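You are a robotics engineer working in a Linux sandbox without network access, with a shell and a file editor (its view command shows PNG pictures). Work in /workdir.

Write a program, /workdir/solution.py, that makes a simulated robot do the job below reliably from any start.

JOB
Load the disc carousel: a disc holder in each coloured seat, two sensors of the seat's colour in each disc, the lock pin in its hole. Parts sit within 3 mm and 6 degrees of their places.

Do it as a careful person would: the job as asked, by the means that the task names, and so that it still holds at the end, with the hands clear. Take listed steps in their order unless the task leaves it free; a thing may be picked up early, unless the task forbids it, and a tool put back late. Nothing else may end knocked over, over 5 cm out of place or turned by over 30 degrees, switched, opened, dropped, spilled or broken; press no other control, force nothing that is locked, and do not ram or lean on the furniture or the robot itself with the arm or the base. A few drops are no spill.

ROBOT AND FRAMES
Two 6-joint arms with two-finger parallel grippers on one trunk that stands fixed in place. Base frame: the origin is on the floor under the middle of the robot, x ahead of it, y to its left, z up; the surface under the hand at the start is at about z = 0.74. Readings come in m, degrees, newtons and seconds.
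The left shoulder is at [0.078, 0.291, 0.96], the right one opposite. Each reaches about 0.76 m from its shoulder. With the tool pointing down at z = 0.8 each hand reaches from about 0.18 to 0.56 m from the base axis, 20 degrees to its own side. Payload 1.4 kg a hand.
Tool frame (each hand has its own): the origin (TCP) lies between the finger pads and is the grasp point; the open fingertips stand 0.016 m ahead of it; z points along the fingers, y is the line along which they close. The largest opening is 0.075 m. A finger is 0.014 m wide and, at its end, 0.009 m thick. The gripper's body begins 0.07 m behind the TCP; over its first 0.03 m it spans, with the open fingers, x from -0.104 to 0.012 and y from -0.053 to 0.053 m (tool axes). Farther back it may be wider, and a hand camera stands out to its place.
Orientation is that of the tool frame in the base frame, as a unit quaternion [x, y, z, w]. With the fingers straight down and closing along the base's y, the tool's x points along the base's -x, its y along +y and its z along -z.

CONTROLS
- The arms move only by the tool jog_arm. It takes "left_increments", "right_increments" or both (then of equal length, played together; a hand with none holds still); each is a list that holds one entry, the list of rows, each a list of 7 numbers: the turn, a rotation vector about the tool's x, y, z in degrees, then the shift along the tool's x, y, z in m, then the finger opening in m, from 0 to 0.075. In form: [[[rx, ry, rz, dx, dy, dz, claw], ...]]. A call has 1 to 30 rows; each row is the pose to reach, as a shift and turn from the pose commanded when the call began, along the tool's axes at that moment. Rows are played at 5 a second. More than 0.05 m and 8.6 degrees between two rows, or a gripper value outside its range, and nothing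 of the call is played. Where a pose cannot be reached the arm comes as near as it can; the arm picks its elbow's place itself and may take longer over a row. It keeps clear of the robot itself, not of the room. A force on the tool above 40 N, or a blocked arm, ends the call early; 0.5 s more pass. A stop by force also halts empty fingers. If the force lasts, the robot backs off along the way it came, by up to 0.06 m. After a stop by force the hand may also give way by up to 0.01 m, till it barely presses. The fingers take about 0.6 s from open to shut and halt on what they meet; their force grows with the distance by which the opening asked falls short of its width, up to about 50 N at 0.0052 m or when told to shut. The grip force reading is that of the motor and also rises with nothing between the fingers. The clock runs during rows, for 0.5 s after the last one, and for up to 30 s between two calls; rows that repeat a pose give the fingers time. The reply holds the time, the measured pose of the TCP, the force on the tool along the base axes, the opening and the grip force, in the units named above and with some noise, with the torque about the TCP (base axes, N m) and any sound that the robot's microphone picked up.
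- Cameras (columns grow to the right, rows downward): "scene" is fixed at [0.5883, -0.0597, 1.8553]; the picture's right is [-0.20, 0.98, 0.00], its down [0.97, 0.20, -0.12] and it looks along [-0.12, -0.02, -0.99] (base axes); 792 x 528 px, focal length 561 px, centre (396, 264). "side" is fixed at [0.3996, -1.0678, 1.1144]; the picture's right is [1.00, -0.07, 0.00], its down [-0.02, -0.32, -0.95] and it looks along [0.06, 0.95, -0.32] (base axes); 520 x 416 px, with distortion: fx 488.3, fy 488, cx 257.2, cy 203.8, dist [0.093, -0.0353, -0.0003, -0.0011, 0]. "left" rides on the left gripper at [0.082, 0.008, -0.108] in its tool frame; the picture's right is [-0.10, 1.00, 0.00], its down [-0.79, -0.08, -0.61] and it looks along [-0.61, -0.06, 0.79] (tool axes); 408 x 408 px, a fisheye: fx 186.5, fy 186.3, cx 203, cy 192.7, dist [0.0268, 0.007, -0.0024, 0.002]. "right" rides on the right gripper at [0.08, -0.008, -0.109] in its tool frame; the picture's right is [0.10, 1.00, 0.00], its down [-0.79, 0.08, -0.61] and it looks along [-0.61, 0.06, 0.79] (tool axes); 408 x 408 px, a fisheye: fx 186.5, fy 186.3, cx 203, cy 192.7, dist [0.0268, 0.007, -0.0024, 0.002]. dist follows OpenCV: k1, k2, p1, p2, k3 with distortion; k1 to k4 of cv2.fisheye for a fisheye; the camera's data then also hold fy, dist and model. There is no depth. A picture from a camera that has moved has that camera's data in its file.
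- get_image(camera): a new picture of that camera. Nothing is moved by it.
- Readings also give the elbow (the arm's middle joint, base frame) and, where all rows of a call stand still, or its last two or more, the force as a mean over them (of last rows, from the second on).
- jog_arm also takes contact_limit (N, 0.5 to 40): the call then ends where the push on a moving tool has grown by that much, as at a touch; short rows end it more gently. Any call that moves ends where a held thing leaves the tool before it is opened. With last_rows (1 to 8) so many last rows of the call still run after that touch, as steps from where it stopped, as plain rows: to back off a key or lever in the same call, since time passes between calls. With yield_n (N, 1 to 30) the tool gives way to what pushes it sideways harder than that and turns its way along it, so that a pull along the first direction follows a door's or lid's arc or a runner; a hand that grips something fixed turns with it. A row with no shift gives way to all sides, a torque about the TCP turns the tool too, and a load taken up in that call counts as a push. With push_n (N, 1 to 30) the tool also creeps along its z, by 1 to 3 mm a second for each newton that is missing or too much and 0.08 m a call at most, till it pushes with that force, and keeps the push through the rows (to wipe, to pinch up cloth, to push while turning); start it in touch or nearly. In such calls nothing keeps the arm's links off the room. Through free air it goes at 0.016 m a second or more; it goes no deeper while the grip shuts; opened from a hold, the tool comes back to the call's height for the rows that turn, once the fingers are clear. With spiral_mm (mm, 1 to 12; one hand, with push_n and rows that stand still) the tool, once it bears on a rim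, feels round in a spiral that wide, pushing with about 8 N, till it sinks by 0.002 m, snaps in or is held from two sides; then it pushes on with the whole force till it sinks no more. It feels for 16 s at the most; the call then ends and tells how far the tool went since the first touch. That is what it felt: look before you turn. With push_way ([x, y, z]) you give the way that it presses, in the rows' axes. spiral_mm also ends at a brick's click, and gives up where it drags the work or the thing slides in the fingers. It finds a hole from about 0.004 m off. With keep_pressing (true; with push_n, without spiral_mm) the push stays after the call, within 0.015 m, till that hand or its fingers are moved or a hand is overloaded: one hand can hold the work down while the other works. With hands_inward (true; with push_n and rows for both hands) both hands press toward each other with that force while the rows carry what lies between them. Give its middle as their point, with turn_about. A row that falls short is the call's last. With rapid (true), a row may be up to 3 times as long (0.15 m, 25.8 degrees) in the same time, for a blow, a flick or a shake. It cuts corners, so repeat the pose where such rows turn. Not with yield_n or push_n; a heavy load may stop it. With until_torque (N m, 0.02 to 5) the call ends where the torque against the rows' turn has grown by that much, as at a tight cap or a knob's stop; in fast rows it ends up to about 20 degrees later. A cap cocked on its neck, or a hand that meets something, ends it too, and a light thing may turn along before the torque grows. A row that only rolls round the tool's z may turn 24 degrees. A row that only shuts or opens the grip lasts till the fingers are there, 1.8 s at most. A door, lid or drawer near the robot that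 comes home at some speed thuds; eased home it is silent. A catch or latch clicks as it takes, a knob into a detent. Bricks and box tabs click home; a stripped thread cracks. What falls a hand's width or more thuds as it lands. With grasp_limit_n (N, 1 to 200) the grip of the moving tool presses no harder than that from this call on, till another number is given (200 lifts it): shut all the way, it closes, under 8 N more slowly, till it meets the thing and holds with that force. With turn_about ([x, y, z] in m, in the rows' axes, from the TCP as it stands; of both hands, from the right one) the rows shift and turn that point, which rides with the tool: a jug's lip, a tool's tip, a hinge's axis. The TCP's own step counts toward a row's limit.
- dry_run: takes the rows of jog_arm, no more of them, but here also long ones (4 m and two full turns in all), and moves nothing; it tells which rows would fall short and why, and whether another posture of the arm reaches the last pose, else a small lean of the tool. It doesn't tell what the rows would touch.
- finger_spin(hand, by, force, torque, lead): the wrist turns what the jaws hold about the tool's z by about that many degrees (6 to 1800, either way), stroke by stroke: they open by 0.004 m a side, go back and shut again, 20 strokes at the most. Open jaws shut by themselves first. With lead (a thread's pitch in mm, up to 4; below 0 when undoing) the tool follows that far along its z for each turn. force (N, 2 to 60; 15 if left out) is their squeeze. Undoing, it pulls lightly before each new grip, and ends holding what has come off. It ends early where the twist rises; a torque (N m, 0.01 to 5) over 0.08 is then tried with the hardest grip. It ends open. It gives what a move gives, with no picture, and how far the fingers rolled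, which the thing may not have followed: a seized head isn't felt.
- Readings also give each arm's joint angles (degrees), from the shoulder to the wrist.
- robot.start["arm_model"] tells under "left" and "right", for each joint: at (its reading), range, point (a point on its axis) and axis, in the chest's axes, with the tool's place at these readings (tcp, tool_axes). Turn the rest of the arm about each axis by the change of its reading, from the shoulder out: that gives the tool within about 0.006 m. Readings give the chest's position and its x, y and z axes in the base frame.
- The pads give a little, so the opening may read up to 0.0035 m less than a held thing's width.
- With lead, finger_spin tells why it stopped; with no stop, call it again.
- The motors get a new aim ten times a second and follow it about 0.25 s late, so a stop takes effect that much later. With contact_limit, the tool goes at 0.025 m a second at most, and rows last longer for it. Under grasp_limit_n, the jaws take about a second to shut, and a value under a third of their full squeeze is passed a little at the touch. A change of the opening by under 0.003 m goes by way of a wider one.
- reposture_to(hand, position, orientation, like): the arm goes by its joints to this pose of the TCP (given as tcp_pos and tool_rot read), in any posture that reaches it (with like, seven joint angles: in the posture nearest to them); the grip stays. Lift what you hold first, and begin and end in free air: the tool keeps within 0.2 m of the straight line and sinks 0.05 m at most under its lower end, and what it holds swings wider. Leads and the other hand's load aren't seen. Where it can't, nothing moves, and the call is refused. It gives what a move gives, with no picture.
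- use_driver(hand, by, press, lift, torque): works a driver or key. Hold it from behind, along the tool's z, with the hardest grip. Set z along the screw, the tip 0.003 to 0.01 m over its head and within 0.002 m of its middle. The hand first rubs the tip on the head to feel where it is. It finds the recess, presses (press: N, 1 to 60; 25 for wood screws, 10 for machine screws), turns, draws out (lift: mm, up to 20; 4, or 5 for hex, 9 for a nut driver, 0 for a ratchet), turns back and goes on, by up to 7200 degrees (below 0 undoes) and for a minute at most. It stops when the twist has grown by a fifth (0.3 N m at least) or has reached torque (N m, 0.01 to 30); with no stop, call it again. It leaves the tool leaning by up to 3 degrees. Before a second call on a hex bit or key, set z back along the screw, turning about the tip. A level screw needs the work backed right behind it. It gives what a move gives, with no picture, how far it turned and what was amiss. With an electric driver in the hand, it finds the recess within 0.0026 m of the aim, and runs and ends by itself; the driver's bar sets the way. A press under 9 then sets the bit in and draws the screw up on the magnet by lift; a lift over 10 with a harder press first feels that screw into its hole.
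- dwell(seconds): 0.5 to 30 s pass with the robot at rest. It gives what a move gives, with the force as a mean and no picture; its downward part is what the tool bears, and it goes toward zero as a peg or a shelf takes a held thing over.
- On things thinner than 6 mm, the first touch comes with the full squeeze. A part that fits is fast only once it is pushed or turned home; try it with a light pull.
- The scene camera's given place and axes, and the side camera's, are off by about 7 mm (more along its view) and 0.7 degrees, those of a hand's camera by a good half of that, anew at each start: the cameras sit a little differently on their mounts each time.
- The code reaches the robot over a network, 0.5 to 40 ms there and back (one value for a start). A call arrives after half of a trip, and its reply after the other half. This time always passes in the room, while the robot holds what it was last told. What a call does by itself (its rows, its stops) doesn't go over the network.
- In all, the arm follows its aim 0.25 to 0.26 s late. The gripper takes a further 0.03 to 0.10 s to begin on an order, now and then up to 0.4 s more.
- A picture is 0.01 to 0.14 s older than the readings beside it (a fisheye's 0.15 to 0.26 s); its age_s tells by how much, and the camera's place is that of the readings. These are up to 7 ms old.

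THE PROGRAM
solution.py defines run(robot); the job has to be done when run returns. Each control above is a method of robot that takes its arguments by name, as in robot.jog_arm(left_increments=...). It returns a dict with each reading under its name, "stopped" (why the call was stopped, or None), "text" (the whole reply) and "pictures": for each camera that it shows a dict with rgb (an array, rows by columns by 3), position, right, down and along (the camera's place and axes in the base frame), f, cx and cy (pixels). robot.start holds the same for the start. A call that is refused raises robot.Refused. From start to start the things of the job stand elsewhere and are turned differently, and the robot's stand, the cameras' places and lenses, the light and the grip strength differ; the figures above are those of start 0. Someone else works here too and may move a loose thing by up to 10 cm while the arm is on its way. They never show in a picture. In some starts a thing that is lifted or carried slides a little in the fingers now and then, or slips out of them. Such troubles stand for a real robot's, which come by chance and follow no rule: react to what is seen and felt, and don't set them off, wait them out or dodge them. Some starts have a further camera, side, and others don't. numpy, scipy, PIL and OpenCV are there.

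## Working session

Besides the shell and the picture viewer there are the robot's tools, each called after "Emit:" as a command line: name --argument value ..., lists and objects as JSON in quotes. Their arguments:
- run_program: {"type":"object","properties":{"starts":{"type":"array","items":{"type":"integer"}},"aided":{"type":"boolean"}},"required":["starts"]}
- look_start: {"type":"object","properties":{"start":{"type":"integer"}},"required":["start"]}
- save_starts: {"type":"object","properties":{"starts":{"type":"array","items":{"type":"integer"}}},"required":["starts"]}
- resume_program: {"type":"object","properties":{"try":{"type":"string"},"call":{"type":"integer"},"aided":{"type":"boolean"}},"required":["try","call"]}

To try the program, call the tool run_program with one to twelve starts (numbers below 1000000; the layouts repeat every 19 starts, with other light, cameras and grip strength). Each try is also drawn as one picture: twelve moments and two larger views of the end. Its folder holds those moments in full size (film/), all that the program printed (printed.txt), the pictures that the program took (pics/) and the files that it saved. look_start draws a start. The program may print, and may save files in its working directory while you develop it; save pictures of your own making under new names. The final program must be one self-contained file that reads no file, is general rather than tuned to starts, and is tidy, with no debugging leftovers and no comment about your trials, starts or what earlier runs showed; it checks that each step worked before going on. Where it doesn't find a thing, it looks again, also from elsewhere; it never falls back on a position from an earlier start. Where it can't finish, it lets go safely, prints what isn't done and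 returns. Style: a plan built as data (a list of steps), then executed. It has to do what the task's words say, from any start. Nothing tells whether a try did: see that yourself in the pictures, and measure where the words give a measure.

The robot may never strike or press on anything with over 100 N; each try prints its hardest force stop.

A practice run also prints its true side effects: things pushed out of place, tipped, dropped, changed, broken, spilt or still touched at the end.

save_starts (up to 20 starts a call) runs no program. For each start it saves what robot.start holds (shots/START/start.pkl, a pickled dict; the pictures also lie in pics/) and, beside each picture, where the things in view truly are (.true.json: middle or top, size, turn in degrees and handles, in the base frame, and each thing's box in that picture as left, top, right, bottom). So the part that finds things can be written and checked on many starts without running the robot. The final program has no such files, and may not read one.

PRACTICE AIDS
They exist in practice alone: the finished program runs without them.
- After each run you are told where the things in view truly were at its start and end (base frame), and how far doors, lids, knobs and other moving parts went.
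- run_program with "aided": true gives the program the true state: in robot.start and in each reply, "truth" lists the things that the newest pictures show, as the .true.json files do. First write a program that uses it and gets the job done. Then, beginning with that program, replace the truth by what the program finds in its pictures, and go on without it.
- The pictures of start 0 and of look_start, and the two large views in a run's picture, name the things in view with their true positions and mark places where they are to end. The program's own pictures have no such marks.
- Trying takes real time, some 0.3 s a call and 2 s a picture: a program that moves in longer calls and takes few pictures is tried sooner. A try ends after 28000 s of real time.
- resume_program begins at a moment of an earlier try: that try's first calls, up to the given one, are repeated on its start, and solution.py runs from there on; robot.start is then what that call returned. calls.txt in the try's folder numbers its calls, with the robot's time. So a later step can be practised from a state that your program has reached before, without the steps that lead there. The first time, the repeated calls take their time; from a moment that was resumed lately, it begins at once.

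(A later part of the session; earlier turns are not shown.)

```bash
cd /workdir; cat src/p3*.py
```

```text
# ---------------------------------------------------------------- arms

class Chain:
    """One arm's six joints in the base frame, as its motors read them."""

    JOINTS = [0, 1, 3, 4, 5, 6]
    UPRIGHT = np.array([0, 0, 90, 90, 90, 0]) * DEG

    def __init__(self, start, side):
        model = start["arm_model"][side]
        chest = pose(np.array(start["chest axes"]).T, start["chest position"])
        self.limits = np.radians(model["range"])[self.JOINTS]
        self.first = self.zero = np.radians(model["at"])[self.JOINTS]
        self.points = moved(chest, np.array(model["point"])[self.JOINTS])
        self.axes = unit(np.array(model["axis"])[self.JOINTS]) @ chest[:3, :3].T
        self.tool = chest @ pose(Rotation.from_matrix(np.array(model["tool_axes"]).T).as_matrix(), model["tcp"])
        self.tool, self.points, self.axes = self.links(self.UPRIGHT)
        self.zero = self.UPRIGHT
        self.signs = np.sign(self.axes[range(6), [2, 1, 1, 1, 0, 2]])

    def links(self, joints):
        """The tool's frame, and each joint's point and axis."""
        frame, points, axes = pose(position=0 * joints[..., :3]), [], []
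        for k, (point, axis) in enumerate(zip(self.points, self.axes)):
            points.append(frame[..., :3, :3] @ point + frame[..., :3, 3])
            axes.append(frame[..., :3, :3] @ axis)
            rotation = turn(axis, joints[..., k] - self.zero[k])
            frame = frame @ pose(rotation, point - rotation @ point)
        return frame @ self.tool, np.stack(points, -2), np.stack(axes, -2)

    def forward(self, joints):
        return self.links(joints)[0]

    def solve(self, tool):
        """The joints for tool frames, and how far they stay from a limit or a straight elbow."""
        def planar(vector):
            return vector[..., 0] - 1j * vector[..., 2]

        points = self.points
        rotation = tool[..., :3, :3] @ self.tool[:3, :3].T
        wrist_at_zero = np.r_[points[5, :2], points[4, 2]]
        wrist = tool[..., :3, 3] - rotation @ (self.tool[:3, 3] - wrist_at_zero) - points[0]
        swing = np.arctan2(wrist[..., 1], wrist[..., 0])
        rest = turn(Z, -swing) @ rotation
        pitch = np.arctan2(rest[..., 0, 2], rest[..., 2, 2])
        lean = -np.arcsin(np.clip(rest[..., 1, 2], -1, 1))
        roll = np.arctan2(rest[..., 1, 0], rest[..., 1, 1])
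        span = (np.hypot(wrist[..., 0], wrist[..., 1]) - 1j * wrist[..., 2] - planar(points[1] - points[0])
                - planar(wrist_at_zero - points[3]) * np.exp(1j * pitch))
        upper, fore = planar(points[2] - points[1]), planar(points[3] - points[2])
        bend = np.arccos(np.clip((abs(span) ** 2 - abs(upper) ** 2 - abs(fore) ** 2) / (2 * abs(upper * fore)), -1, 1))
        elbow = bend - np.angle(fore / upper)
        shoulder = np.angle(span / (upper + fore * np.exp(1j * elbow)))
        joints = self.UPRIGHT + self.signs * np.stack([swing, shoulder, elbow, pitch - shoulder - elbow, lean, roll], -1)
        room = np.minimum(joints - self.limits[:, 0], self.limits[:, 1] - joints).min(-1)
        return joints, np.minimum(room, (bend - 12 * DEG) / 2)

    def weight(self, joints):
        """The torque of the arm's own weight on each joint, roughly."""
        tool, points, axes = self.links(joints)
        centres = [(points[..., k, :] + points[..., k + 1, :]) / 2 for k in (1, 2, 3)]
        centres += [points[..., 5, :], tool[..., :3, :3] @ (-0.044, 0, -0.09) + tool[..., :3, 3]]
        torques = np.zeros(joints.shape)
        for link, (centre, mass) in enumerate(zip(centres, (1.2, 1.0, 0.45, 0.4, 0.6)), 1):
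            levers = np.cross(centre[..., None, :] - points, -9.81 * mass * Z)
            torques += (axes * levers).sum(-1) * (np.arange(6) <= link)
        return torques


class Calibration:
    """Where an arm's camera truly is for given readings, learnt from views of the seats."""

    # Six numbers each: base, joint offsets, sag per N m, play by weight, play by motion, camera.
    MEAN = np.array([[0, 0, 0, 0, 0, 0], [0, 0, 0, 0, 0, 0], [0, 0.05, 0.07, 0.4, 0.65, 0],
                     [0, 0, 0, 0.15, 0.05, 0], [0.14, 0.07, 0.03, 0.03, 0.08, 0.04], [0, 0, 0, 0, 0, 0]]) * DEG
    SPREAD = np.array([[25 * MM, 25 * MM, 8 * MM, 0.3 * DEG, 0.3 * DEG, 2.5 * DEG],
                       np.array([0, 2, 2, 2, 2, 2]) * DEG, np.array([0, 0.05, 0.08, 0.25, 0.4, 0]) * DEG,
                       np.array([0, 0, 0, 0.15, 0.1, 0]) * DEG, np.full(6, 0.05 * DEG),
                       [5 * MM, 5 * MM, 5 * MM, 0.8 * DEG, 0.8 * DEG, 0.8 * DEG]])
    SCATTER = np.array([0.35 * MM] * 3 + [0.07 * DEG] * 3)

    def __init__(self, chain, mount, carousel):
        self.chain, self.mount, self.carousel = chain, mount, carousel
        self.state, self.covariance, self.views = np.zeros(36), np.eye(36), []

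    def terms(self, state):
        return np.moveaxis(self.MEAN + self.SPREAD * state.reshape(state.shape[:-1] + (6, 6)), -2, 0)

    @property
    def play(self):
        return np.maximum(self.terms(self.state)[4], 0.01 * DEG)

    def ends(self, terms):
        """The base frame in the carousel's, and the camera's frame in the tool's."""
        shoulder = pose(position=self.chain.points[0])
        return inverse(self.carousel) @ shoulder @ nudge(terms[0]) @ inverse(shoulder), self.mount @ nudge(terms[5])

    def droop(self, joints, terms):
        weight = self.chain.weight(joints)
        return terms[1] + terms[2] * weight + terms[3] * np.tanh(weight / 0.1)

    def camera(self, joints, slack, state=None):
        terms = self.terms(self.state if state is None else state)
        base, eye = self.ends(terms)
        return base @ self.chain.forward(joints + self.droop(joints, terms) - terms[4] * slack) @ eye

    def joints(self, cameras):
        """The readings for camera frames, with the play in the middle, and their margins."""
        terms = self.terms(self.state)
        base, eye = self.ends(terms)
        true = self.chain.solve(inverse(base) @ cameras @ inverse(eye))[0]
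        joints = true - self.droop(true - terms[1], terms)
        room = np.minimum(joints - self.chain.limits[:, 0], self.chain.limits[:, 1] - joints).min(-1)
        return joints, np.minimum(room, (np.minimum(true[..., 2], joints[..., 2]) - 12 * DEG) / 2)

    def misses(self, joints, slack, cameras):
        """How far the model is from camera frames, and the slopes of that."""
        states = self.state + np.vstack([np.zeros(36), 1e-4 * np.eye(36)])
        misses = steps_of(inverse(cameras) @ self.camera(joints, slack, states[:, None]))
        return misses[0], np.moveaxis(misses[1:] - misses[0], 0, -1) / 1e-4

    def spread(self, joints, slack):
        """The square root of the camera frame's covariance."""
        slopes = self.misses(joints[None], slack[None], self.camera(joints, slack)[None])[1][0]
        return np.linalg.cholesky(slopes @ self.covariance @ slopes.T + np.diag((1.5 * self.SCATTER) ** 2))

    def learn(self, joints, slack, camera, information):
        noise = np.linalg.inv(information + np.eye(6)) + np.diag(self.SCATTER ** 2)
        self.views.append((joints, slack, camera, np.linalg.inv(np.linalg.cholesky(noise))))
        joints, slack, cameras, whiten = map(np.array, zip(*self.views))
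        for _ in range(3):
            misses, slopes = self.misses(joints, slack, cameras)
            misses, slopes = (whiten @ misses[..., None])[..., 0], whiten @ slopes
            trust = np.ones(len(misses))
            if len(misses) > 6:
                trust = (1 + (misses ** 2).sum(1) / 25) ** -0.5
            misses, slopes = (misses * trust[:, None]).ravel(), (slopes * trust[:, None, None]).reshape(-1, 36)
            self.covariance = np.linalg.inv(slopes.T @ slopes + np.eye(36))
            self.state = self.state - self.covariance @ (slopes.T @ misses + self.state)


CRUISE = 0.165


class Arm:
    """One arm with its gripper and camera. Its tool frames are true ones, in the carousel's frame."""

    # A moving joint trails its command by FRICTION, give or take JUMP. On turning back,
    # that changes by STICK for each degree.
    FRICTION = np.array([0.25, 0.8, 0.22, 0.36, 0.5, 0.44]) * DEG
    JUMP = np.array([0.03, 0.17, 0.15, 0.17, 0.22, 0.12]) * DEG
    STICK = np.array([1.2, 8.0, 3.0, 4.0, 5.0, 5.0])
    SUBSETS = np.indices((2,) * 6).reshape(6, -1).T

    def __init__(self, robot, side, carousel):
        self.robot, self.side = robot, side
        self.outward = 1 if side == "left" else -1
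        self.chain = Chain(robot.start, side)
        self.joints = self.command = self.chain.first
        self.slack = np.zeros(6)
        self.opening, self.width = WIDEST, robot.start[side + "_width"]
        self.mount = inverse(self.chain.forward(self.joints)) @ camera_pose(robot.start["pictures"][side])
        self.model = Calibration(self.chain, self.mount, carousel)
        self.trim = np.eye(4)
        self.parked = False

    @property
    def tool(self):
        return self.trim @ self.model.camera(self.joints, self.slack) @ inverse(self.mount)

    @property
    def shoulder(self):
        return moved(inverse(self.model.carousel), self.chain.points[:1])[0]

    def reach(self, tools):
        """The joints for tool frames, and their margins."""
        return self.model.joints(inverse(self.trim) @ tools @ self.mount)

    def solids(self):
        """The whole arm, generously, as convex solids."""
        tool, points, _ = self.chain.links(self.joints)
        cube = box_points((-65,) * 3, (65,) * 3, (2, 2, 2))
        links = [np.vstack([points[a] + cube, points[b] + cube]) for a, b in ((0, 2), (2, 3), (3, 5))]
        hand = moved(tool, box_points((-130, -80, -150), (130, 80, 40), (2, 2, 2)))
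        return [moved(inverse(self.model.carousel), solid) for solid in links + [hand]]

    def note(self, joints):
        self.slack = np.clip(self.slack + (joints - self.joints) / self.model.play, -1, 1)
        self.joints = joints

    def read(self, reply):
        """Take the joints from a reply: its angles, refined by its finer reading of the tool."""
        joints = np.radians(reply[self.side + "_joint angles"])[Chain.JOINTS]
        told = pose(Rotation.from_quat(reply[self.side + "_tool_rot"]).as_matrix(), reply[self.side + "_tcp_pos"])
        misses = steps_of(inverse(told) @ self.chain.forward(joints + np.vstack([np.zeros(6), 1e-6 * np.eye(6)])))
        misses = misses / np.array([0.06 * MM] * 3 + [0.05 * DEG] * 3)
        slopes = (misses[1:] - misses[0]) / 1e-6
        self.note(joints - np.linalg.solve(slopes @ slopes.T + np.eye(6) / (0.04 * DEG) ** 2, slopes @ misses[0]))
        self.width = reply[self.side + "_width"]

    def send(self, commands, **options):
        """Play joint commands, a row each, with more rows between those that lie far apart."""
        rows = []
        for start, end in zip([self.command, *commands], commands):
            for count in range(1, 200):
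                frames = self.chain.forward(np.linspace(start, end, count + 1))
                steps = steps_of(inverse(frames[:-1]) @ frames[1:])
                if max(np.linalg.norm(steps[:, :3], axis=1).max() / 0.045,
                       np.linalg.norm(steps[:, 3:], axis=1).max() / (8.2 * DEG)) < 1:
                    break
            rows.extend(np.linspace(start, end, count + 1)[1:])
        for first in range(0, len(rows), 30):
            batch = np.array(rows[first:first + 30])
            steps = steps_of(inverse(self.chain.forward(self.command)) @ self.chain.forward(batch))
            table = np.c_[steps[:, 3:] / DEG, steps[:, :3], np.full(len(batch), self.opening)]
            reply = self.robot.jog_arm(**{self.side + "_increments": [table.tolist()]}, **options)
            self.command = batch[-1]
            self.read(reply)
            if reply["stopped"]:
                self.command = self.joints
                raise Trouble(f"the {self.side} arm was stopped: {reply['stopped']}")
        return reply

    def follow(self, path, hold=0, **options):
        """Move along joint waypoints, leading each joint by its play and its friction."""
        play, most = self.model.play, self.FRICTION + 2 * self.JUMP
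        joints, slack, lag, commands = self.joints, self.slack, np.clip(self.command - self.joints, -most, most), []
        for goal in path:
            travel = goal - (joints - play * slack)
            moving = np.abs(travel) > self.JUMP / 2
            slack = np.where(moving, np.sign(travel), slack)
            step = np.where(moving, goal + play * slack - joints, 0)
            limit = np.maximum(self.FRICTION, np.sign(step) * lag - np.abs(step) / 2)
            lag = np.where(moving, np.clip(lag + self.STICK * step, -limit, limit), lag)
            joints = joints + step
            commands.append(joints + lag)
        return self.send(commands + commands[-1:] * hold, **options)

    def line(self, goal, step=10 * MM, hold=0, start=None):
        """Move the tool straight to a frame, by about one step a row."""
        start = self.tool if start is None else start
        change = steps_of(inverse(start) @ goal)
        count = max(1, round(np.linalg.norm(change[:3]) / step))
        path, margins = self.reach(start @ nudge(np.arange(1, count + 1)[:, None] / count * change))
        if margins.min() < -3 * DEG:
            raise Trouble(f"the {self.side} arm can't reach")
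        return self.follow(path, hold)

    def within_reach(self, tool, pull=0.0):
        """The frame itself or, tilted or drawn towards the shoulder, the nearest that can be reached."""
        outward = unit((tool[:3, 3] - self.shoulder) * (1, 1, 0))
        tilts, pulls = [grid.ravel() for grid in np.meshgrid(np.arange(-24, 31) * DEG, np.linspace(0, pull, 21))]
        frames = pose(turn(np.cross(outward, Z), tilts) @ tool[:3, :3], tool[:3, 3] - pulls[:, None] * outward)
        lack = np.maximum(2 * DEG - self.reach(frames)[1], 0)
        return frames[np.argmin(np.abs(tilts) + 5 * pulls + 20 * lack)]

    def travel(self, goal, hold=1):
        """Rise, swing over everything and come down to a frame."""
        def upright(frame):
            rise = max(CRUISE - frame[2, 3], 0)
            heights = np.linspace(0, rise, 1 + int(np.ceil(rise / (25 * MM))))[1:]
            return [frame] + [self.within_reach(lifted(frame, height), height / 4) for height in heights]

        up, down = self.reach(np.array(upright(self.tool)))[0], self.reach(np.array(upright(goal)))[0]
        count = int(np.abs(down[-1] - up[-1]).max() / (20 * DEG)) + 2
        over = []
        for joints in np.linspace(up[-1], down[-1], count + 1)[1:-1]:
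            frame = self.model.camera(joints, np.zeros(6)) @ inverse(self.mount)
            over.append(self.reach(self.within_reach(lifted(frame, max(CRUISE - frame[2, 3], 0)), 0.05))[0])
        self.parked = False
        self.follow([*up[1:], up[-1], *over, down[-1], *down[::-1]], hold)

    def station(self, position, turned=0.0, tilt=0.0):
        """A frame to look or wait from, near a position, turned from the shoulder's bearing."""
        offset = (position - self.shoulder)[:2]
        bearing, distance = np.arctan2(offset[1], offset[0]), np.linalg.norm(offset)
        place = self.shoulder[:2] + offset * np.clip(distance, 0.28, 0.58) / distance
        return self.within_reach(pose(pointing(bearing + turned, tilt), (*place, position[2])), 0.15)

    def park(self):
        if not self.parked:
            aside = self.model.carousel[:3, :3].T @ (0.12, 0.26 * self.outward, 0)
            self.travel(self.station(self.shoulder * (1, 1, 0) + aside + 0.23 * Z), hold=0)
            self.parked = True

    def miss(self, goal, point=PAD):
        """How far a point of the tool is from where it is at a frame."""
        return (moved(self.tool, point[None]) - moved(goal, point[None]))[0]

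    def settle(self, goal, leeway, point=PAD, rounds=8):
        """Bring a point of the tool to its goal, within a leeway aside, in height and in angle.

        Every joint that moves adds its own error, so as few are moved as will do.
        """
        leeway = np.repeat(leeway, (2, 1, 3))
        for _ in range(rounds):
            true = self.joints - self.model.play * self.slack
            probes = true + np.vstack([np.zeros(6), 1e-5 * np.eye(6)])
            tools = self.trim @ self.model.camera(probes, 0) @ inverse(self.mount)
            misses = np.c_[moved(tools, point[None])[:, 0] - moved(goal, point[None]),
                           steps_of(tools @ inverse(goal))[:, 3:]] / leeway
            miss, slopes = misses[0], (misses[1:] - misses[0]) / 1e-5
            if max(np.linalg.norm(miss[:2]), abs(miss[2]), np.linalg.norm(miss[3:])) < 1:
                return True
            steps = -miss @ np.linalg.pinv(self.SUBSETS[1:, :, None] * slopes)
            steps = steps * (np.abs(steps) > self.JUMP / 2)
            costs = ((miss + steps @ slopes) ** 2).sum(1) + (steps != 0) @ (self.JUMP ** 2 * (slopes ** 2).sum(1))
            self.follow([true + steps[np.where(steps.any(1), costs, np.inf).argmin()]])
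        return False

    def grip(self, opening, **options):
        self.opening = float(np.clip(opening, 0, WIDEST))
        return self.send([self.command], **options)

    def look(self, standing_on_plate=(), held=None):
        """Take a picture, and fit the camera's frame to the seats that show in it."""
        picture = self.robot.get_image(camera=self.side)["pictures"][self.side]
        self.note(self.chain.solve(camera_pose(picture) @ inverse(self.model.mount))[0])
        view = View(picture, self.model.camera(self.joints, self.slack))
        spread = self.model.spread(self.joints, self.slack)
        tool = view.frame @ inverse(self.mount)
        view.hidden |= cv2.dilate(view.cover(hand_solids(tool, self.width)), np.ones((3, 3)))
        hidden = view.hidden | view.cover([solid_of(part) for part in standing_on_plate])
        if held is not None:
            hidden |= view.cover([solid_of(Part(held.colour, tool @ held.frame))])
        guess, reaches = view.frame, (4, 3, 2, 1.5)
        if len(self.model.views) < 4:
            view.frame = guess = inverse(find_seats(view, (0, 0), (0.2, 0.2), [0.0])) @ guess
            reaches = (10, 8, 6) + reaches
        sight = (view, hidden, lambda steps: inverse(guess @ nudge(steps)), seat_edges)
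        fit = fit_edges([sight], spread, reaches)
        view.located = fit.matched > 60 and fit.share > 0.5
        if view.located:
            view.frame = guess @ nudge(fit.steps)
            self.model.learn(self.joints, self.slack, view.frame, fit.information)
        else:
            view.frame = self.model.camera(self.joints, self.slack)
        self.trim = view.frame @ inverse(self.model.camera(self.joints, self.slack))
        view.width, view.fit = self.width, fit
        return view

    def find_fingers(self, views):
        """Fit the camera's place on the hand to the fingers' outline."""
        sights = [(view, np.zeros_like(view.hidden), lambda steps: inverse(self.model.mount @ nudge(steps)),
                   lambda eye, view=view: finger_edges(view.width)) for view in views]
        fit = fit_edges(sights, np.array([5 * MM] * 3 + [0.3 * DEG] * 3), (14, 10, 7, 5, 3, 2, 1.5))
        if fit.share < 0.5:
            raise Trouble(f"the {self.side} camera doesn't show the fingers")
        self.mount = self.model.mount @ nudge(fit.steps)
        return fit
```

```bash
cd /workdir; cat src/p4*.py; cat src/p5*.py
```

```text
# ---------------------------------------------------------------- choosing grasps and ways

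HEADINGS = np.arange(24) * 15 * DEG
TILTS = np.array([-40, -32, -24, -16, -8, 0, 8, 16, 22, 28, 33, 37, 41, 45, 50]) * DEG
HOVER, SPARE, DETOUR = 35 * MM, 7 * MM, 2.0

# The tool's frame in the part's, the part's width there, and how little the grasp is liked.
Grasp = namedtuple("Grasp", "frame width cost")
# How far the fingers may be rolled and turned on a sensor, which they square up as they shut.
Skew = namedtuple("Skew", "turn widening cost")
SKEWS = [Skew(pose(turn(Z, yaw * DEG) @ turn(Y, roll * DEG)), (abs(roll) / 8 + abs(yaw) / 4) * MM,
              3 * bool(roll or yaw) + (abs(roll) + abs(yaw)) / 12)
         for yaw in (0, -16, 16) for roll in (0, -12, 12, -24, 24)]
# One carry: who takes which part, how, and to which frame; the last one ends in the part's place.
Leg = namedtuple("Leg", "arm part grasp skew goal last cost")


def grasps_of(kind):
    grasps = []
    for heading in HEADINGS:
        across = abs(np.sin(heading))
        centre, (thin, wide) = kind.grip_height * Z, 2 * kind.head.half
        if kind is PIN_KIND:
            holds = [(centre, wide, 0.0)]
        elif kind is DISC_KIND and (across < 0.72 or across > 0.999):
            short = wide / 2 - DISC.flat if across > 0.999 else 0
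            holds = [(centre - short / 2 * X + up * MM * Z, wide - short, up / 2) for up in (0, 4)]
        elif kind is SENSOR_KIND and across > 0.999:
            holds = [(centre + MM * (along * Y + up * Z), thin, (abs(along) + up) / 6)
                     for along in (-7, 0, 7) for up in (0, 7)]
        elif kind is SENSOR_KIND and across < 0.001:
            holds = [(centre + 6 * MM * Z, wide, 1.0)]
        else:
            holds = []
        for point, width, cost in holds:
            for tilt, axes in zip(TILTS, pointing(heading, TILTS)):
                grasps.append(Grasp(pose(axes, point - axes @ PAD), width, cost + (tilt / (28 * DEG)) ** 2))
    return grasps


GRASPS = {kind: grasps_of(kind) for kind in (DISC_KIND, SENSOR_KIND, PIN_KIND)}


def skewed(grasp, skew):
    """A grasp as it is before the fingers shut."""
    pad = pose(position=moved(grasp.frame, PAD[None])[0])
    allowed = grasp.width < 15 * MM or not skew.cost
    return Grasp(pad @ skew.turn @ inverse(pad) @ grasp.frame, grasp.width + skew.widening,
                 grasp.cost + skew.cost if allowed else np.inf)


def twins(kind, frame):
    """The frames in which a part looks the same as in the given one."""
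    yaws = {DISC_KIND: HEADINGS[:1], SENSOR_KIND: HEADINGS[::12], PIN_KIND: HEADINGS}[kind]
    return frame @ pose(turn(Z, yaws))


def nearest_twin(kind, frame, other):
    frames = twins(kind, frame)
    return frames[(frames[:, :3, :3] * other[:3, :3]).sum((1, 2)).argmax()]


def least_gaps(points, obstacles):
    """The least distance of each set of points from some obstacles, up to 2 cm."""
    least, low, high = np.full(len(points), 0.02), points.min(1), points.max(1)
    for section, frame, top in obstacles:
        beyond = np.maximum(low - frame[:3, 3], frame[:3, 3] - high)[:, :2].max(1)
        near = (beyond < np.linalg.norm(section.half) + 0.02) & (low[:, 2] < top + 0.02)
        if near.any():
            aside, above = section.gap(moved(inverse(frame), points[near])), points[near, :, 2] - top
            gaps = np.where((aside > 0) & (above > 0), np.hypot(aside, above), np.maximum(aside, above))
            least[near] = np.minimum(least[near], gaps.min(1))
    return least


def shortfall(value, enough, scale):
    return (np.maximum(enough - value, 0) / scale) ** 2


class Planner:
    """Chooses arm, grasp and way for a part, clear of everything else."""

    def __init__(self, arms, backdrop):
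        self.arms, self.backdrop = arms, backdrop

    def clearance(self, arm, tools, opening, parts):
        """How far the hand stays from anything at each of some tool frames."""
        hand = hand_points(min(opening, WIDEST), arm.mount)
        points = moved(tools, hand)
        x, y, z = np.moveaxis(points, -1, 0)
        card = 0.87 * (np.interp(y, *self.backdrop, left=9, right=9) - x + np.minimum(z, 0.3) / 1.8)
        return np.min([np.minimum(z + 6 * MM, card).min(1),
                       least_gaps(points, STATION + [part.obstacle for part in parts]),
                       least_gaps(moved(arm.chain.forward(arm.reach(tools)[0]), hand), [TRUNK])], 0)

    def costs(self, arm, frames, grasps, parts, exactness=1.0):
        """For each frame of a part and each grasp: the cost of the arm being there.

        A nearly straight arm is unsteady, which matters the more, the more exact it has to be.
        """
        tools = frames[:, None] @ np.array([grasp.frame for grasp in grasps])
        joints, margins = arm.reach(tools)
        margins = np.minimum(margins, arm.reach(lifted(tools, exactness * 12 * MM))[1])
        widths = np.array([grasp.width for grasp in grasps])
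        costs = shortfall(margins, 10 * DEG, 7 * DEG) + exactness * shortfall(joints[..., 2], 58 * DEG, 30 * DEG)
        costs[margins < 2 * DEG] = np.inf
        for width in set(widths):
            chosen = np.isfinite(costs) & (widths == width)
            if chosen.any():
                gaps = self.clearance(arm, tools[chosen], width + SPARE, parts)
                costs[chosen] += np.where(gaps > MM, shortfall(gaps, 12 * MM, 7 * MM) + shortfall(gaps, 4 * MM, 2 * MM), np.inf)
        return costs

    def takes(self, part, others):
        """For each arm and grasp: the least cost of picking a part up, and the skew for that."""
        costs = []
        for skew in SKEWS if part.kind is SENSOR_KIND else SKEWS[:1]:
            grasps = [skewed(grasp, skew) for grasp in GRASPS[part.kind]]
            costs.append(np.array([self.costs(arm, part.frame[None], grasps, others)[0] for arm in self.arms])
                         + [grasp.cost for grasp in grasps])
            tools = part.frame @ np.array([grasp.frame for grasp in grasps])
            for arm, tool in part.failures:
                apart = np.linalg.norm(steps_of(inverse(tool) @ tools)[:, 3:], axis=1)
                costs[-1][self.arms.index(arm)] += 5 * np.exp(-apart / (20 * DEG))
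            if costs[0].min() < SKEWS[1].cost:
                break
        return np.min(costs, 0), np.argmin(costs, 0)

    def spots(self, arms, part, others):
        """Free places on the table where a part may be set down on its way."""
        grid = box_points((-120, -300, 0), (240, 300, 0), (25, 41, 1))
        gaps = np.min([section.gap(moved(inverse(frame), grid))
                       for section, frame, _ in STATION + [other.obstacle for other in others]]
                      + [np.interp(grid[:, 1], *self.backdrop) - grid[:, 0]], 0) - part.kind.bulk.half.max()
        stretch = np.array([np.linalg.norm((grid - arm.shoulder)[:, :2], axis=1) for arm in arms])
        merit = np.minimum(gaps, 45 * MM) * 3 - np.maximum(np.abs(stretch - 0.36).max(0), 0.06)
        merit[gaps < 10 * MM] = -np.inf
        spots = []
        while len(spots) < 5 and np.isfinite(merit.max()):
            spots.append(grid[merit.argmax()])
            merit[np.linalg.norm(grid - spots[-1], axis=1) < 40 * MM] = -np.inf
        return spots

    def legs(self, part, goal, parts, detour=DETOUR, later=()):
        """Ways to carry a part on: to its goal, or else to a spot from which that is easier.

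        The later parts will be on the carousel by the time it is fetched from there.
        """
        others = [other for other in parts if other is not part]
        grasps, goals = GRASPS[part.kind], twins(part.kind, goal)
        takes, skews = self.takes(part, others)
        puts = np.array([self.costs(arm, goals, grasps, others, 3.0) for arm in self.arms])
        direct = takes[:, None] + puts
        a, g, k = np.unravel_index(direct.argmin(), direct.shape)
        legs = [Leg(self.arms[a], part, grasps[k], SKEWS[skews[a, k]], goals[g], True, direct.min())]
        onward = puts.min(1) + [grasp.cost for grasp in grasps]
        if takes.min() + onward.min() + detour < direct.min():
            a, b = takes.min(1).argmin(), onward.min(1).argmin()
            firsts, seconds = np.argsort(takes[a])[:16], np.argsort(onward[b])[:16]
            for spot in self.spots([self.arms[a], self.arms[b]], part, others):
                frames = pose(turn(Z, HEADINGS), spot)
                down = self.costs(self.arms[a], frames, [grasps[k] for k in firsts], others)
                up = self.costs(self.arms[b], frames, [grasps[k] for k in seconds], others + list(later))
                total = takes[a, firsts] + down + (up + onward[b, seconds]).min(1)[:, None] + detour
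                y, k = np.unravel_index(total.argmin(), total.shape)
                legs.append(Leg(self.arms[a], part, grasps[firsts[k]], SKEWS[skews[a, firsts[k]]],
                                frames[y], False, total.min()))
        return [leg for leg in legs if np.isfinite(leg.cost)]


# ---------------------------------------------------------------- the job

Step = namedtuple("Step", "name colour seat slot")
PLAN = ([Step(f"disc holder in the {seat} seat", "black", seat, None) for seat in SEATS]
        + [Step(f"{seat} sensor in the {slot} slot", seat, seat, slot)
           for seat in ("green", "blue", "purple", "red", "yellow") for slot in SLOTS]
        + [Step("lock pin in its hole", "orange", None, None)])

# Places to look from: x, y towards the arm's own side, z; turn to that side, tilt; opening.
SURVEY = [((-0.10, 0.08, 0.21), 0, 0, 75), ((-0.09, -0.04, 0.17), 65, 5, 75), ((0.0, 0.0, 0.17), 0, 30, 45),
          ((0.0, 0.10, 0.17), -70, 5, 15), ((0.10, 0.22, 0.17), -85, 15, 75), ((-0.08, 0.36, 0.21), 0, 0, 75)]
TABLE_AREA = np.array([(-0.21, -0.62), (0.30, 0.62)])

# Leeways of a pose: aside, in height, in angle.
ROUGH, FINE = (1.5 * MM, 2.5 * MM, 1.2 * DEG), (0.6 * MM, 1.8 * MM, 1.0 * DEG)


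class Job:
    def __init__(self, robot):
        self.robot, self.loose, self.fitted = robot, [], {}
        view, self.carousel = locate_carousel(robot.start["pictures"]["scene"])
        self.scene_frame = view.frame
        self.arms = [Arm(robot, side, self.carousel) for side in ("left", "right")]

    @property
    def parts(self):
        return self.loose + list(self.fitted.values())

    def scene_view(self):
        view = View(self.robot.get_image(camera="scene")["pictures"]["scene"], self.scene_frame)
        view.hidden |= view.cover([solid for arm in self.arms for solid in arm.solids()])
        return view

    def look(self, arm, held=None):
        return arm.look(self.fitted.values(), held)

    def survey(self):
        for arm in self.arms:
            arm.park()
        scene = self.scene_view()
        self.room = Room(self.carousel, find_backdrop(scene))
        self.take_stock(scene, (0, 0), 1.0)
        for arm in self.arms:
            views = []
            for (x, y, z), turned, tilt, opening in SURVEY:
                arm.opening = opening * MM
                arm.travel(arm.station(np.array([x, y * arm.outward, z]), turned * arm.outward * DEG, tilt * DEG))
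                views.append(self.look(arm))
            arm.find_fingers(views)
            arm.park()
            for view in views:
                self.take_stock(view, view.frame[:2, 3], 0.25)

    def take_stock(self, view, centre, half):
        """Bring the loose parts up to date with what a view shows of a square of the table."""
        low, high = np.clip([np.subtract(centre, half), np.add(centre, half)], *TABLE_AREA)
        on_plate = [solid_of(part) for part in self.fitted.values()]
        hidden = view.hidden | view.cover(on_plate + [PLATE.prism(42 * MM, RING_TOP)])
        table = table_colour(view, hidden)
        self.loose = [part for part in self.loose
                      if np.abs(part.frame[:2, 3] - centre).max() > half or not vanished(view, hidden, table, part)]
        for new in sorted(find_parts(view, hidden, table, low, high), key=lambda part: -part.match):
            old = min(self.loose, key=new.distance, default=None)
            if new.match < 0.55:
                break
            if old is None or new.distance(old) > new.kind.bulk.half.min() + old.kind.bulk.half.min():
                self.loose.append(new)
            elif old.view is not view and new.match ** 2 / new.grain > 0.8 * old.match ** 2 / old.grain:
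                old.frame = nearest_twin(new.kind, new.frame, old.frame)
                old.colour, old.grain, old.match, old.view = new.colour, new.grain, new.match, view

    def refit(self, view, part, spread, others=(), seated=False):
        """Fit a part's frame anew to a view."""
        hidden = view.hidden | view.cover([solid_of(other) for other in others if other is not part])
        part.frame, fit = fit_part(view, hidden, part.colour, part.frame, spread, (5, 3, 2, 1.5), seated)
        return fit

    def take(self, arm, part, grasp):
        """Pick a part up; gives it with its frame in the tool's."""
        arm.opening = min(grasp.width + TAKE_SPARE, WIDEST)
        yaw = 0 if part.kind is PIN_KIND else 6 * DEG
        arm.travel(lifted(part.frame @ grasp.frame, HOVER + 15 * MM))
        view = self.look(arm)
        self.take_stock(view, part.frame[:2, 3], 0.14)
        if part not in self.loose:
            raise Trouble("the part has been moved")
        self.refit(view, part, (3 * MM, 3 * MM, 0, 0, 0, yaw))
        above = part.kind.height - part.kind.grip_height + 10 * MM
        arm.line(lifted(part.frame @ grasp.frame, above))
        self.refit(self.look(arm), part, (2 * MM, 2 * MM, 0, 0, 0, yaw))
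        arm.settle(lifted(part.frame @ grasp.frame, above), ROUGH)
        arm.line(part.frame @ grasp.frame, 5 * MM)
        arm.settle(part.frame @ grasp.frame, (1.0 * MM, 1.5 * MM, 1.2 * DEG))
        arm.grip(0)
        if not -5 * MM < arm.width - grasp.width < 2 * MM:
            raise Trouble("the fingers missed the part")
        self.refit(self.look(arm), part, (2 * MM, 2 * MM, 0, 0, 0, yaw))
        self.loose.remove(part)
        held = Part(part.colour, inverse(arm.tool) @ part.frame)
        arm.line(lifted(arm.tool, HOVER))
        return held

    def sight(self, arm, held, holder):
        """Look, and fit the held part and the disc that it goes into; gives the held part in the room."""
        view = self.look(arm, held)
        part = Part(held.colour, arm.tool @ held.frame)
        self.refit(view, part, (1 * MM, 1 * MM, 0.3 * MM, 0.3 * DEG, 0.3 * DEG, 0 if part.kind is PIN_KIND else 2 * DEG))
        held.frame = inverse(arm.tool) @ part.frame
        if holder:
            self.refit(view, holder, (1 * MM, 1 * MM, 0, 0, 0, 3 * DEG), [part, *self.fitted.values()], True)
        return part

    def put(self, arm, held, grasp, goal, depth, holder=None):
        """Set a held part into a place of some depth; the goal is in the holder's frame, if any."""
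        def place():
            return holder.frame @ goal if holder else goal

        def tool(height):
            return lifted(place(), height) @ inverse(held.frame)

        arm.travel(tool(depth + 22 * MM))
        self.sight(arm, held, holder)
        arm.line(tool(depth + 5 * MM), 5 * MM)
        for _ in range(6):
            self.sight(arm, held, holder)
            arm.settle(tool(depth + 4 * MM), FINE, held.frame[:3, 3])
            arm.line(tool(-3 * MM), 3 * MM, hold=1)
            part = self.sight(arm, held, holder)
            if part.frame[2, 3] - place()[2, 3] < 1.8 * MM:
                break
            arm.line(tool(depth + 5 * MM), 5 * MM)
        arm.follow([arm.joints - arm.model.play * arm.slack])
        arm.grip(grasp.width + PUT_SPARE)
        arm.line(lifted(arm.tool, HOVER), 7 * MM)
        part.frame = standing(*part.frame[:2, 3], place()[2, 3], yaw_of(part.frame))
        self.refit(self.look(arm), part, (2 * MM, 2 * MM, 0, 0, 0, 0 if part.kind is PIN_KIND else 3 * DEG), self.parts, True)
        return part

    def do(self, step):
        holder = self.fitted[PLAN[list(SEATS).index(step.seat)]] if step.slot else None
        goal, depth = ((holder.frame @ SLOTS[step.slot], SLOT_DEPTH) if holder else
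                       (SEATS[step.seat], RING_TOP - SEAT_FLOOR) if step.seat else (LOCK, LOCK_DEPTH))
        routes = [(self.room.route(self.arms, part, goal, self.parts), part) for part in self.loose if part.colour == step.colour]
        if not routes:
            raise Trouble("no such part is in sight")
        route, part = min(routes, key=lambda pair: cost_of(pair[0]))
        if not np.isfinite(cost_of(route)):
            raise Trouble("no way")
        for leg in route:
            for arm in self.arms:
                if arm is not leg.arm:
                    arm.park()
            held = self.take(leg.arm, part, leg.grasp)
            if leg is route[-1]:
                local = inverse(holder.frame) @ leg.goal if holder else leg.goal
                self.fitted[step] = self.put(leg.arm, held, leg.grasp, local, depth, holder)
            else:
                part = self.put(leg.arm, held, leg.grasp, leg.goal, 0)
                self.loose.append(part)


def run(robot):
    job = Job(robot)
    job.survey()
    for step in PLAN:
        for _ in range(2):
            try:
                job.do(step)
                break
            except Trouble as trouble:
                print(step.name, trouble)
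    for arm in job.arms:
        arm.park()
```

```bash
cd /workdir; cat dev/build.sh dev/wrap.py dev/short.py dev/ed.py dev/lib.py dev/v.py dev/lay.py dev/t2.py
```

```text
#!/bin/sh
cd /workdir; cat src/p[0-9]*.py $@ > solution.py; python3 -m py_compile solution.py && rm -rf __pycache__


# ---- dev wrap
import pickle, time, traceback, sys
np.set_printoptions(precision=4,suppress=True,linewidth=200)
LOG=[];NOTES=[];TXT=[];JOB=[]
def say(*a): TXT.append(f"{len(LOG)-1:4d} "+' '.join(str(x) for x in a))
def mm(v): return '['+' '.join(f'{x*1000:.1f}' for x in v)+']'
def six(e): return mm(e[:3])+'['+' '.join(f'{x/DEG:.1f}' for x in e[3:])+']'
class Logged:
    def __init__(s,robot): s.r=robot;s.start=robot.start;s.Refused=robot.Refused
    def __getattr__(s,name):
        def call(**kw):
            t=time.time();r=getattr(s.r,name)(**kw);LOG.append((name,kw,r,time.time()-t))
            if 'heard' in r.get('text','') or 'thud' in r.get('text','') or r.get('stopped'): say('TEXT',r['text'][-300:].replace('\n',' | '))
            return r
        return call
def hook(cls,name):
    def deco(f):
        old=getattr(cls,name)
        setattr(cls,name,lambda s,*a,**k:f(old,s,*a,**k))
    return deco
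@hook(Arm,'send')
def _(old,s,commands,**kw):
    q0,c0=s.joints,s.command
    try: return old(s,commands,**kw)
    finally: NOTES.append(('send',len(LOG),s.side,dict(q0=q0,c0=c0,cmds=np.array(commands),q=s.joints,slack=s.slack,tool=s.tool,opening=s.opening,width=s.width)))
@hook(Arm,'look')
def _(old,s,*a,**kw):
    before=s.trim@s.model.camera(s.joints,s.slack);t0=s.tool
    v=old(s,*a,**kw);v.index=len(LOG)
    NOTES.append(('look',len(LOG),s.side,dict(frame=v.frame,located=v.located,fit=tuple(v.fit),q=s.joints,slack=s.slack,width=s.width,mount=s.mount,state=s.model.state,before=before,hidden=np.packbits(v.hidden))))
    say('  look',s.side[0],v.located,v.fit.matched,round(v.fit.share,2),'tip moved',mm(moved(s.tool,PAD[None])[0]-moved(t0,PAD[None])[0]),'q',(s.joints/DEG).round(0).astype(int).tolist())
    return v
@hook(Arm,'settle')
def _(old,s,goal,leeway,point=PAD,**kw):
    n=len(LOG);m0=s.miss(goal,point);r=old(s,goal,leeway,point,**kw)
    say('  settle',r,len(LOG)-n,mm(m0),'->',mm(s.miss(goal,point)),(steps_of(s.tool@inverse(goal))[3:]/DEG).round(1));return r
@hook(Arm,'line')
def _(old,s,goal,*a,**kw):
    r=old(s,goal,*a,**kw);say('  line z',mm(goal[2:3,3]),'miss',mm(s.miss(goal)),'F',r[s.side+'_contact_force']);return r
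@hook(Arm,'grip')
def _(old,s,*a,**kw):
    r=old(s,*a,**kw);say('  grip',mm([s.opening,s.width]),r[s.side+'_gripper_force']);return r
@hook(Job,'refit')
def _(old,s,view,part,*a,**kw):
    f0=part.frame;r=old(s,view,part,*a,**kw)
    NOTES.append(('refit',getattr(view,'index',0),part.colour,dict(before=f0,frame=part.frame,fit=tuple(r))))
    say('    refit',part.colour,r.matched,round(r.share,2),six(steps_of(inverse(f0)@part.frame)),'at',mm(part.frame[:3,3]),round(yaw_of(part.frame)/DEG,1));return r
@hook(Job,'take')
def _(old,s,arm,part,grasp,*a,**kw):
    say(' TAKE',arm.side,part.colour,mm(part.frame[:3,3]),'tilt',round(np.arcsin(-grasp.frame[2,0])/DEG),'w',mm([grasp.width]));h=old(s,arm,part,grasp,*a,**kw)
    say('  held off',six(steps_of(grasp.frame@h.frame)));return h
@hook(Job,'put')
def _(old,s,arm,held,grasp,goal,depth,holder=None):
    say(' PUT',mm((holder.frame@goal if holder else goal)[:3,3]));p=old(s,arm,held,grasp,goal,depth,holder)
    say('  placed off',six(steps_of(inverse(holder.frame@goal if holder else goal)@p.frame)));return p
@hook(Job,'do')
def _(old,s,step):
    JOB[:]=[s];say('STEP',step.name,'loose',[(p.colour[:3],round(float(p.match),2)) for p in s.loose] if step is PLAN[0] else len(s.loose))
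    try: return old(s,step)
    except Trouble as t: say('TROUBLE',t);raise
_run=run
def run(robot):
    LOG.append(('start',{},robot.start,0));t=time.time()
    try: _run(Logged(robot))
    except Exception: print(traceback.format_exc(limit=-4))
    finally:
        for l in LOG[1:]:
            for p in l[2].get('pictures',{}).values(): p['rgb']=cv2.imencode('.png',p['rgb'])[1]
        pickle.dump((LOG,NOTES),open('log.pkl','wb'));open('log.txt','w').write('\n'.join(TXT)+'\n')
        print('real',round(time.time()-t),'in calls',round(sum(l[3] for l in LOG)),'calls',len(LOG))
del PLAN[7:-1]
def sub(f,a,b,n=1):
    f='/workdir/'+(f if '/' in f else [x for x in __import__('glob').glob('src/'+f+'*.py',root_dir='/workdir')][0])
    s=open(f).read();assert s.count(a)>=1,('missing',a);assert n!=1 or s.count(a)==1,('many',a);open(f,'w').write(s.replace(a,b))
def between(f,a,b,new):
    f='/workdir/'+(f if '/' in f else [x for x in __import__('glob').glob('src/'+f+'*.py',root_dir='/workdir')][0])
    s=open(f).read();i=s.index(a);j=s.index(b,i) if b else len(s);open(f,'w').write(s[:i]+new+s[j:])
import glob,pickle,json,time,sys
for f in sorted(glob.glob('/workdir/src/p[0-9]*.py')): exec(compile(open(f).read(),f,'exec'))
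np.set_printoptions(precision=4,suppress=True,linewidth=200)
def sv(n,im): cv2.imwrite('/workdir/tmp/'+n,np.ascontiguousarray(im[...,::-1]) if im.ndim==3 else im)
def truth(s):
    names={}
    for c in ('scene','side','left','right'):
        for t in json.load(open(f'/workdir/shots/{s}/pics/000_{c}.true.json'))['things']: names[(t['name'],tuple(t['centre']))]=t
    return [tpart(t) for t in names.values()]
def tpart(t):
    n=t['name'];col='black' if 'disc' in n else 'orange' if 'pin' in n else n.split('-')[0]
    F=standing(*t['centre'][:2],t['centre'][2]-t['size'][2]/2,t['yaw']*DEG)
    return Part(col,F)
def big(view,s=3): return cv2.resize(view.lens['rgb'],None,fx=s,fy=s,interpolation=cv2.INTER_CUBIC)
def dots(im,uv,s=3,col=(255,0,255)):
    for u in (uv+.5)*s-.5:
        if np.abs(u).max()<5000: cv2.circle(im,(int(round(u[0]*16)),int(round(u[1]*16))),12,col,-1,cv2.LINE_AA,4)
    return im
def drawpart(im,view,p,s=3,col=(255,0,255),seated=False):
    e=part_edges(p.colour,(inverse(p.frame)@view.frame)[:3,3],seated)
    return dots(im,view.project(moved(p.frame,e[:,0])),s,col)
def loadrun(run):
    if not run.startswith('runs'): run=glob.glob('/workdir/runs/'+run.replace('_','_start'))[0]
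    LOG,NOTES=pickle.load(open(run+'/log.pkl','rb'))
    V={}
    for k,i,sd,d in NOTES:
        if k=='look':
            pic=dict(LOG[i-1][2]['pictures'][sd]);pic['rgb']=cv2.imdecode(pic['rgb'],1)
            v=View(pic,d['frame']);v.hidden=np.unpackbits(d['hidden']).reshape(v.hidden.shape);v.note=d;v.side=sd;v.refits=[];v.truth=LOG[i-1][2].get('truth');V[i-1]=v
        if k=='refit' and i-1 in V: V[i-1].refits.append((sd,d))
    return LOG,NOTES,V
def crop(v,s=4,half=60,rings=True,centre=None):
    im=big(v,s);raw=im.copy()
    if rings: dots(im,v.project(seat_edges(v.frame[:3,3])[:,0]),s,(0,255,255))
    for col,d in v.refits: drawpart(im,v,Part(col,d['frame']),s)
    for c in cv2.findContours(cv2.resize(v.hidden,None,fx=s,fy=s,interpolation=cv2.INTER_NEAREST),cv2.RETR_LIST,cv2.CHAIN_APPROX_NONE)[0]: cv2.polylines(im,[c],True,(0,255,0),1)
    c=v.pixels(moved(inverse(v.note['mount']),np.array([[0,0,0.025]])))[0] if centre is None else np.array(centre)
    x,y=(np.clip(c,half,408-half)*s).astype(int)
    return [a[y-half*s:y+half*s,x-half*s:x+half*s] for a in (raw,im)]
from lib import *
# v.py RUN scale half idx...
LOG,NOTES,V=loadrun(sys.argv[1]);s,half=int(sys.argv[2]),int(sys.argv[3])
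ims=[]
for i in map(int,sys.argv[4:]):
    a,b=crop(V[i],s,half);b=b.copy();cv2.putText(b,str(i),(3,14),0,0.5,(255,255,0),1);ims.append(b)
n=min(len(ims),max(1,1600//(2*half*s)));ims+=[ims[0]*0]*(-len(ims)%n)
sv('a.png',np.vstack([np.hstack(ims[i:i+n]) for i in range(0,len(ims),n)]))
from lib import *
import types
CC=pickle.load(open('tmp/car2.pkl','rb'))
def layout(s):
    st=pickle.load(open(f'shots/{s}/start.pkl','rb'))
    C,(by,bx)=CC[s];C=standing(np.round((C[0,3]-0.03)/0.05)*0.05+0.03,np.round((C[1,3]-0.03)/0.05)*0.05+0.03,0.74)
    bx=np.where(bx<0.155,0.5,bx)
    robot=types.SimpleNamespace(start=st)
    arms=[Arm(robot,sd,C) for sd in ('left','right')]
    room=Planner(arms,(by,bx))
    P=truth(s)
    for p in P:
        p.frame=inverse(C)@p.frame@standing(0,0,0,-90*DEG if p.colour=='black' else 90*DEG)
        if p.colour=='black': p.frame=p.frame@standing(0.002,0)
    return C,arms,room,P
from lay import *
steps=[('black',SEATS[c],c) for c in SEATS]+[(c,SEATS[c]@SLOTS[k],k) for c in ('green','blue','purple','red','yellow') for k in SLOTS]+[('orange',LOCK,'')]
FULL=[Part(c,g) for c,g,_ in steps[:-1]]
def desc(l,room,P):
    others=[p for p in P if p is not l.part];T=l.part.frame@skewed(l.grasp,l.skew).frame;G=l.goal@l.grasp.frame
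    pad=moved(l.grasp.frame,PAD[None])[0]*1000
    return f"{l.arm.side[0]} t{np.degrees(np.arcsin(-l.grasp.frame[2,0])):.0f} w{l.grasp.width*1000:.0f} sk{(steps_of(l.skew.turn)[4:]/DEG).round() if l.skew.cost else 0} pad{pad[1]:.0f},{pad[2]:.0f} gap {room.clearance(l.arm,T[None],l.grasp.width+SPARE,others)[0]*1000:.0f}/{room.clearance(l.arm,G[None],l.grasp.width+SPARE,others)[0]*1000:.0f} elb {l.arm.reach(T)[0][2]/DEG:.0f}/{l.arm.reach(G)[0][2]/DEG:.0f} c{l.cost:.1f}"+('' if l.last else f" ->{l.goal[:2,3].round(2)}")
def simulate(C,arms,room,P,show=5):
    done=[];bad=0
    for p in P:
        if p.kind is DISC_KIND: continue
        o=[q for q in P if q is not p]
        now,then=room.takes(p,o)[0].min(),room.takes(p,o+FULL)[0].min()
        if then>now+3:
            goal=[g for c,g,_ in steps if c==p.colour][0]
            L=[l for l in room.legs(p,goal,P,-99,FULL) if not l.last]
            if L: l=min(L,key=lambda l:l.cost);print('   early',p.colour,(C@p.frame)[:2,3].round(2),round(now,1),round(then,1),desc(l,room,P));p.frame=l.goal
    for col,goal,nm in steps:
        for n in range(3):
            L=[l for p in P if p.colour==col and p not in done for l in room.legs(p,goal,P,DETOUR*(1+n))]
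            if not L:
                p=[p for p in P if p.colour==col and p not in done][0];bad+=1
                print('   IMPOSSIBLE',col,nm,(C@p.frame)[:2,3].round(3),p.frame[:2,3].round(3),round(yaw_of(p.frame)/DEG),'take',room.takes(p,[q for q in P if q is not p])[0].min());p.frame=goal;done.append(p);break
            l=min(L,key=lambda l:l.cost)
            if l.cost>show or not l.last: print('  ',col,nm,(C@l.part.frame)[:2,3].round(2),desc(l,room,P))
            l.part.frame=l.goal
            if l.last: done.append(l.part);break
    return bad
if __name__=='__main__':
  for s in map(int,sys.argv[1:]):
    t=time.time();C,arms,room,P=layout(s);print('==',s,C[:2,3]);simulate(C,arms,room,P);print('  t',round(time.time()-t,1),flush=True)
```

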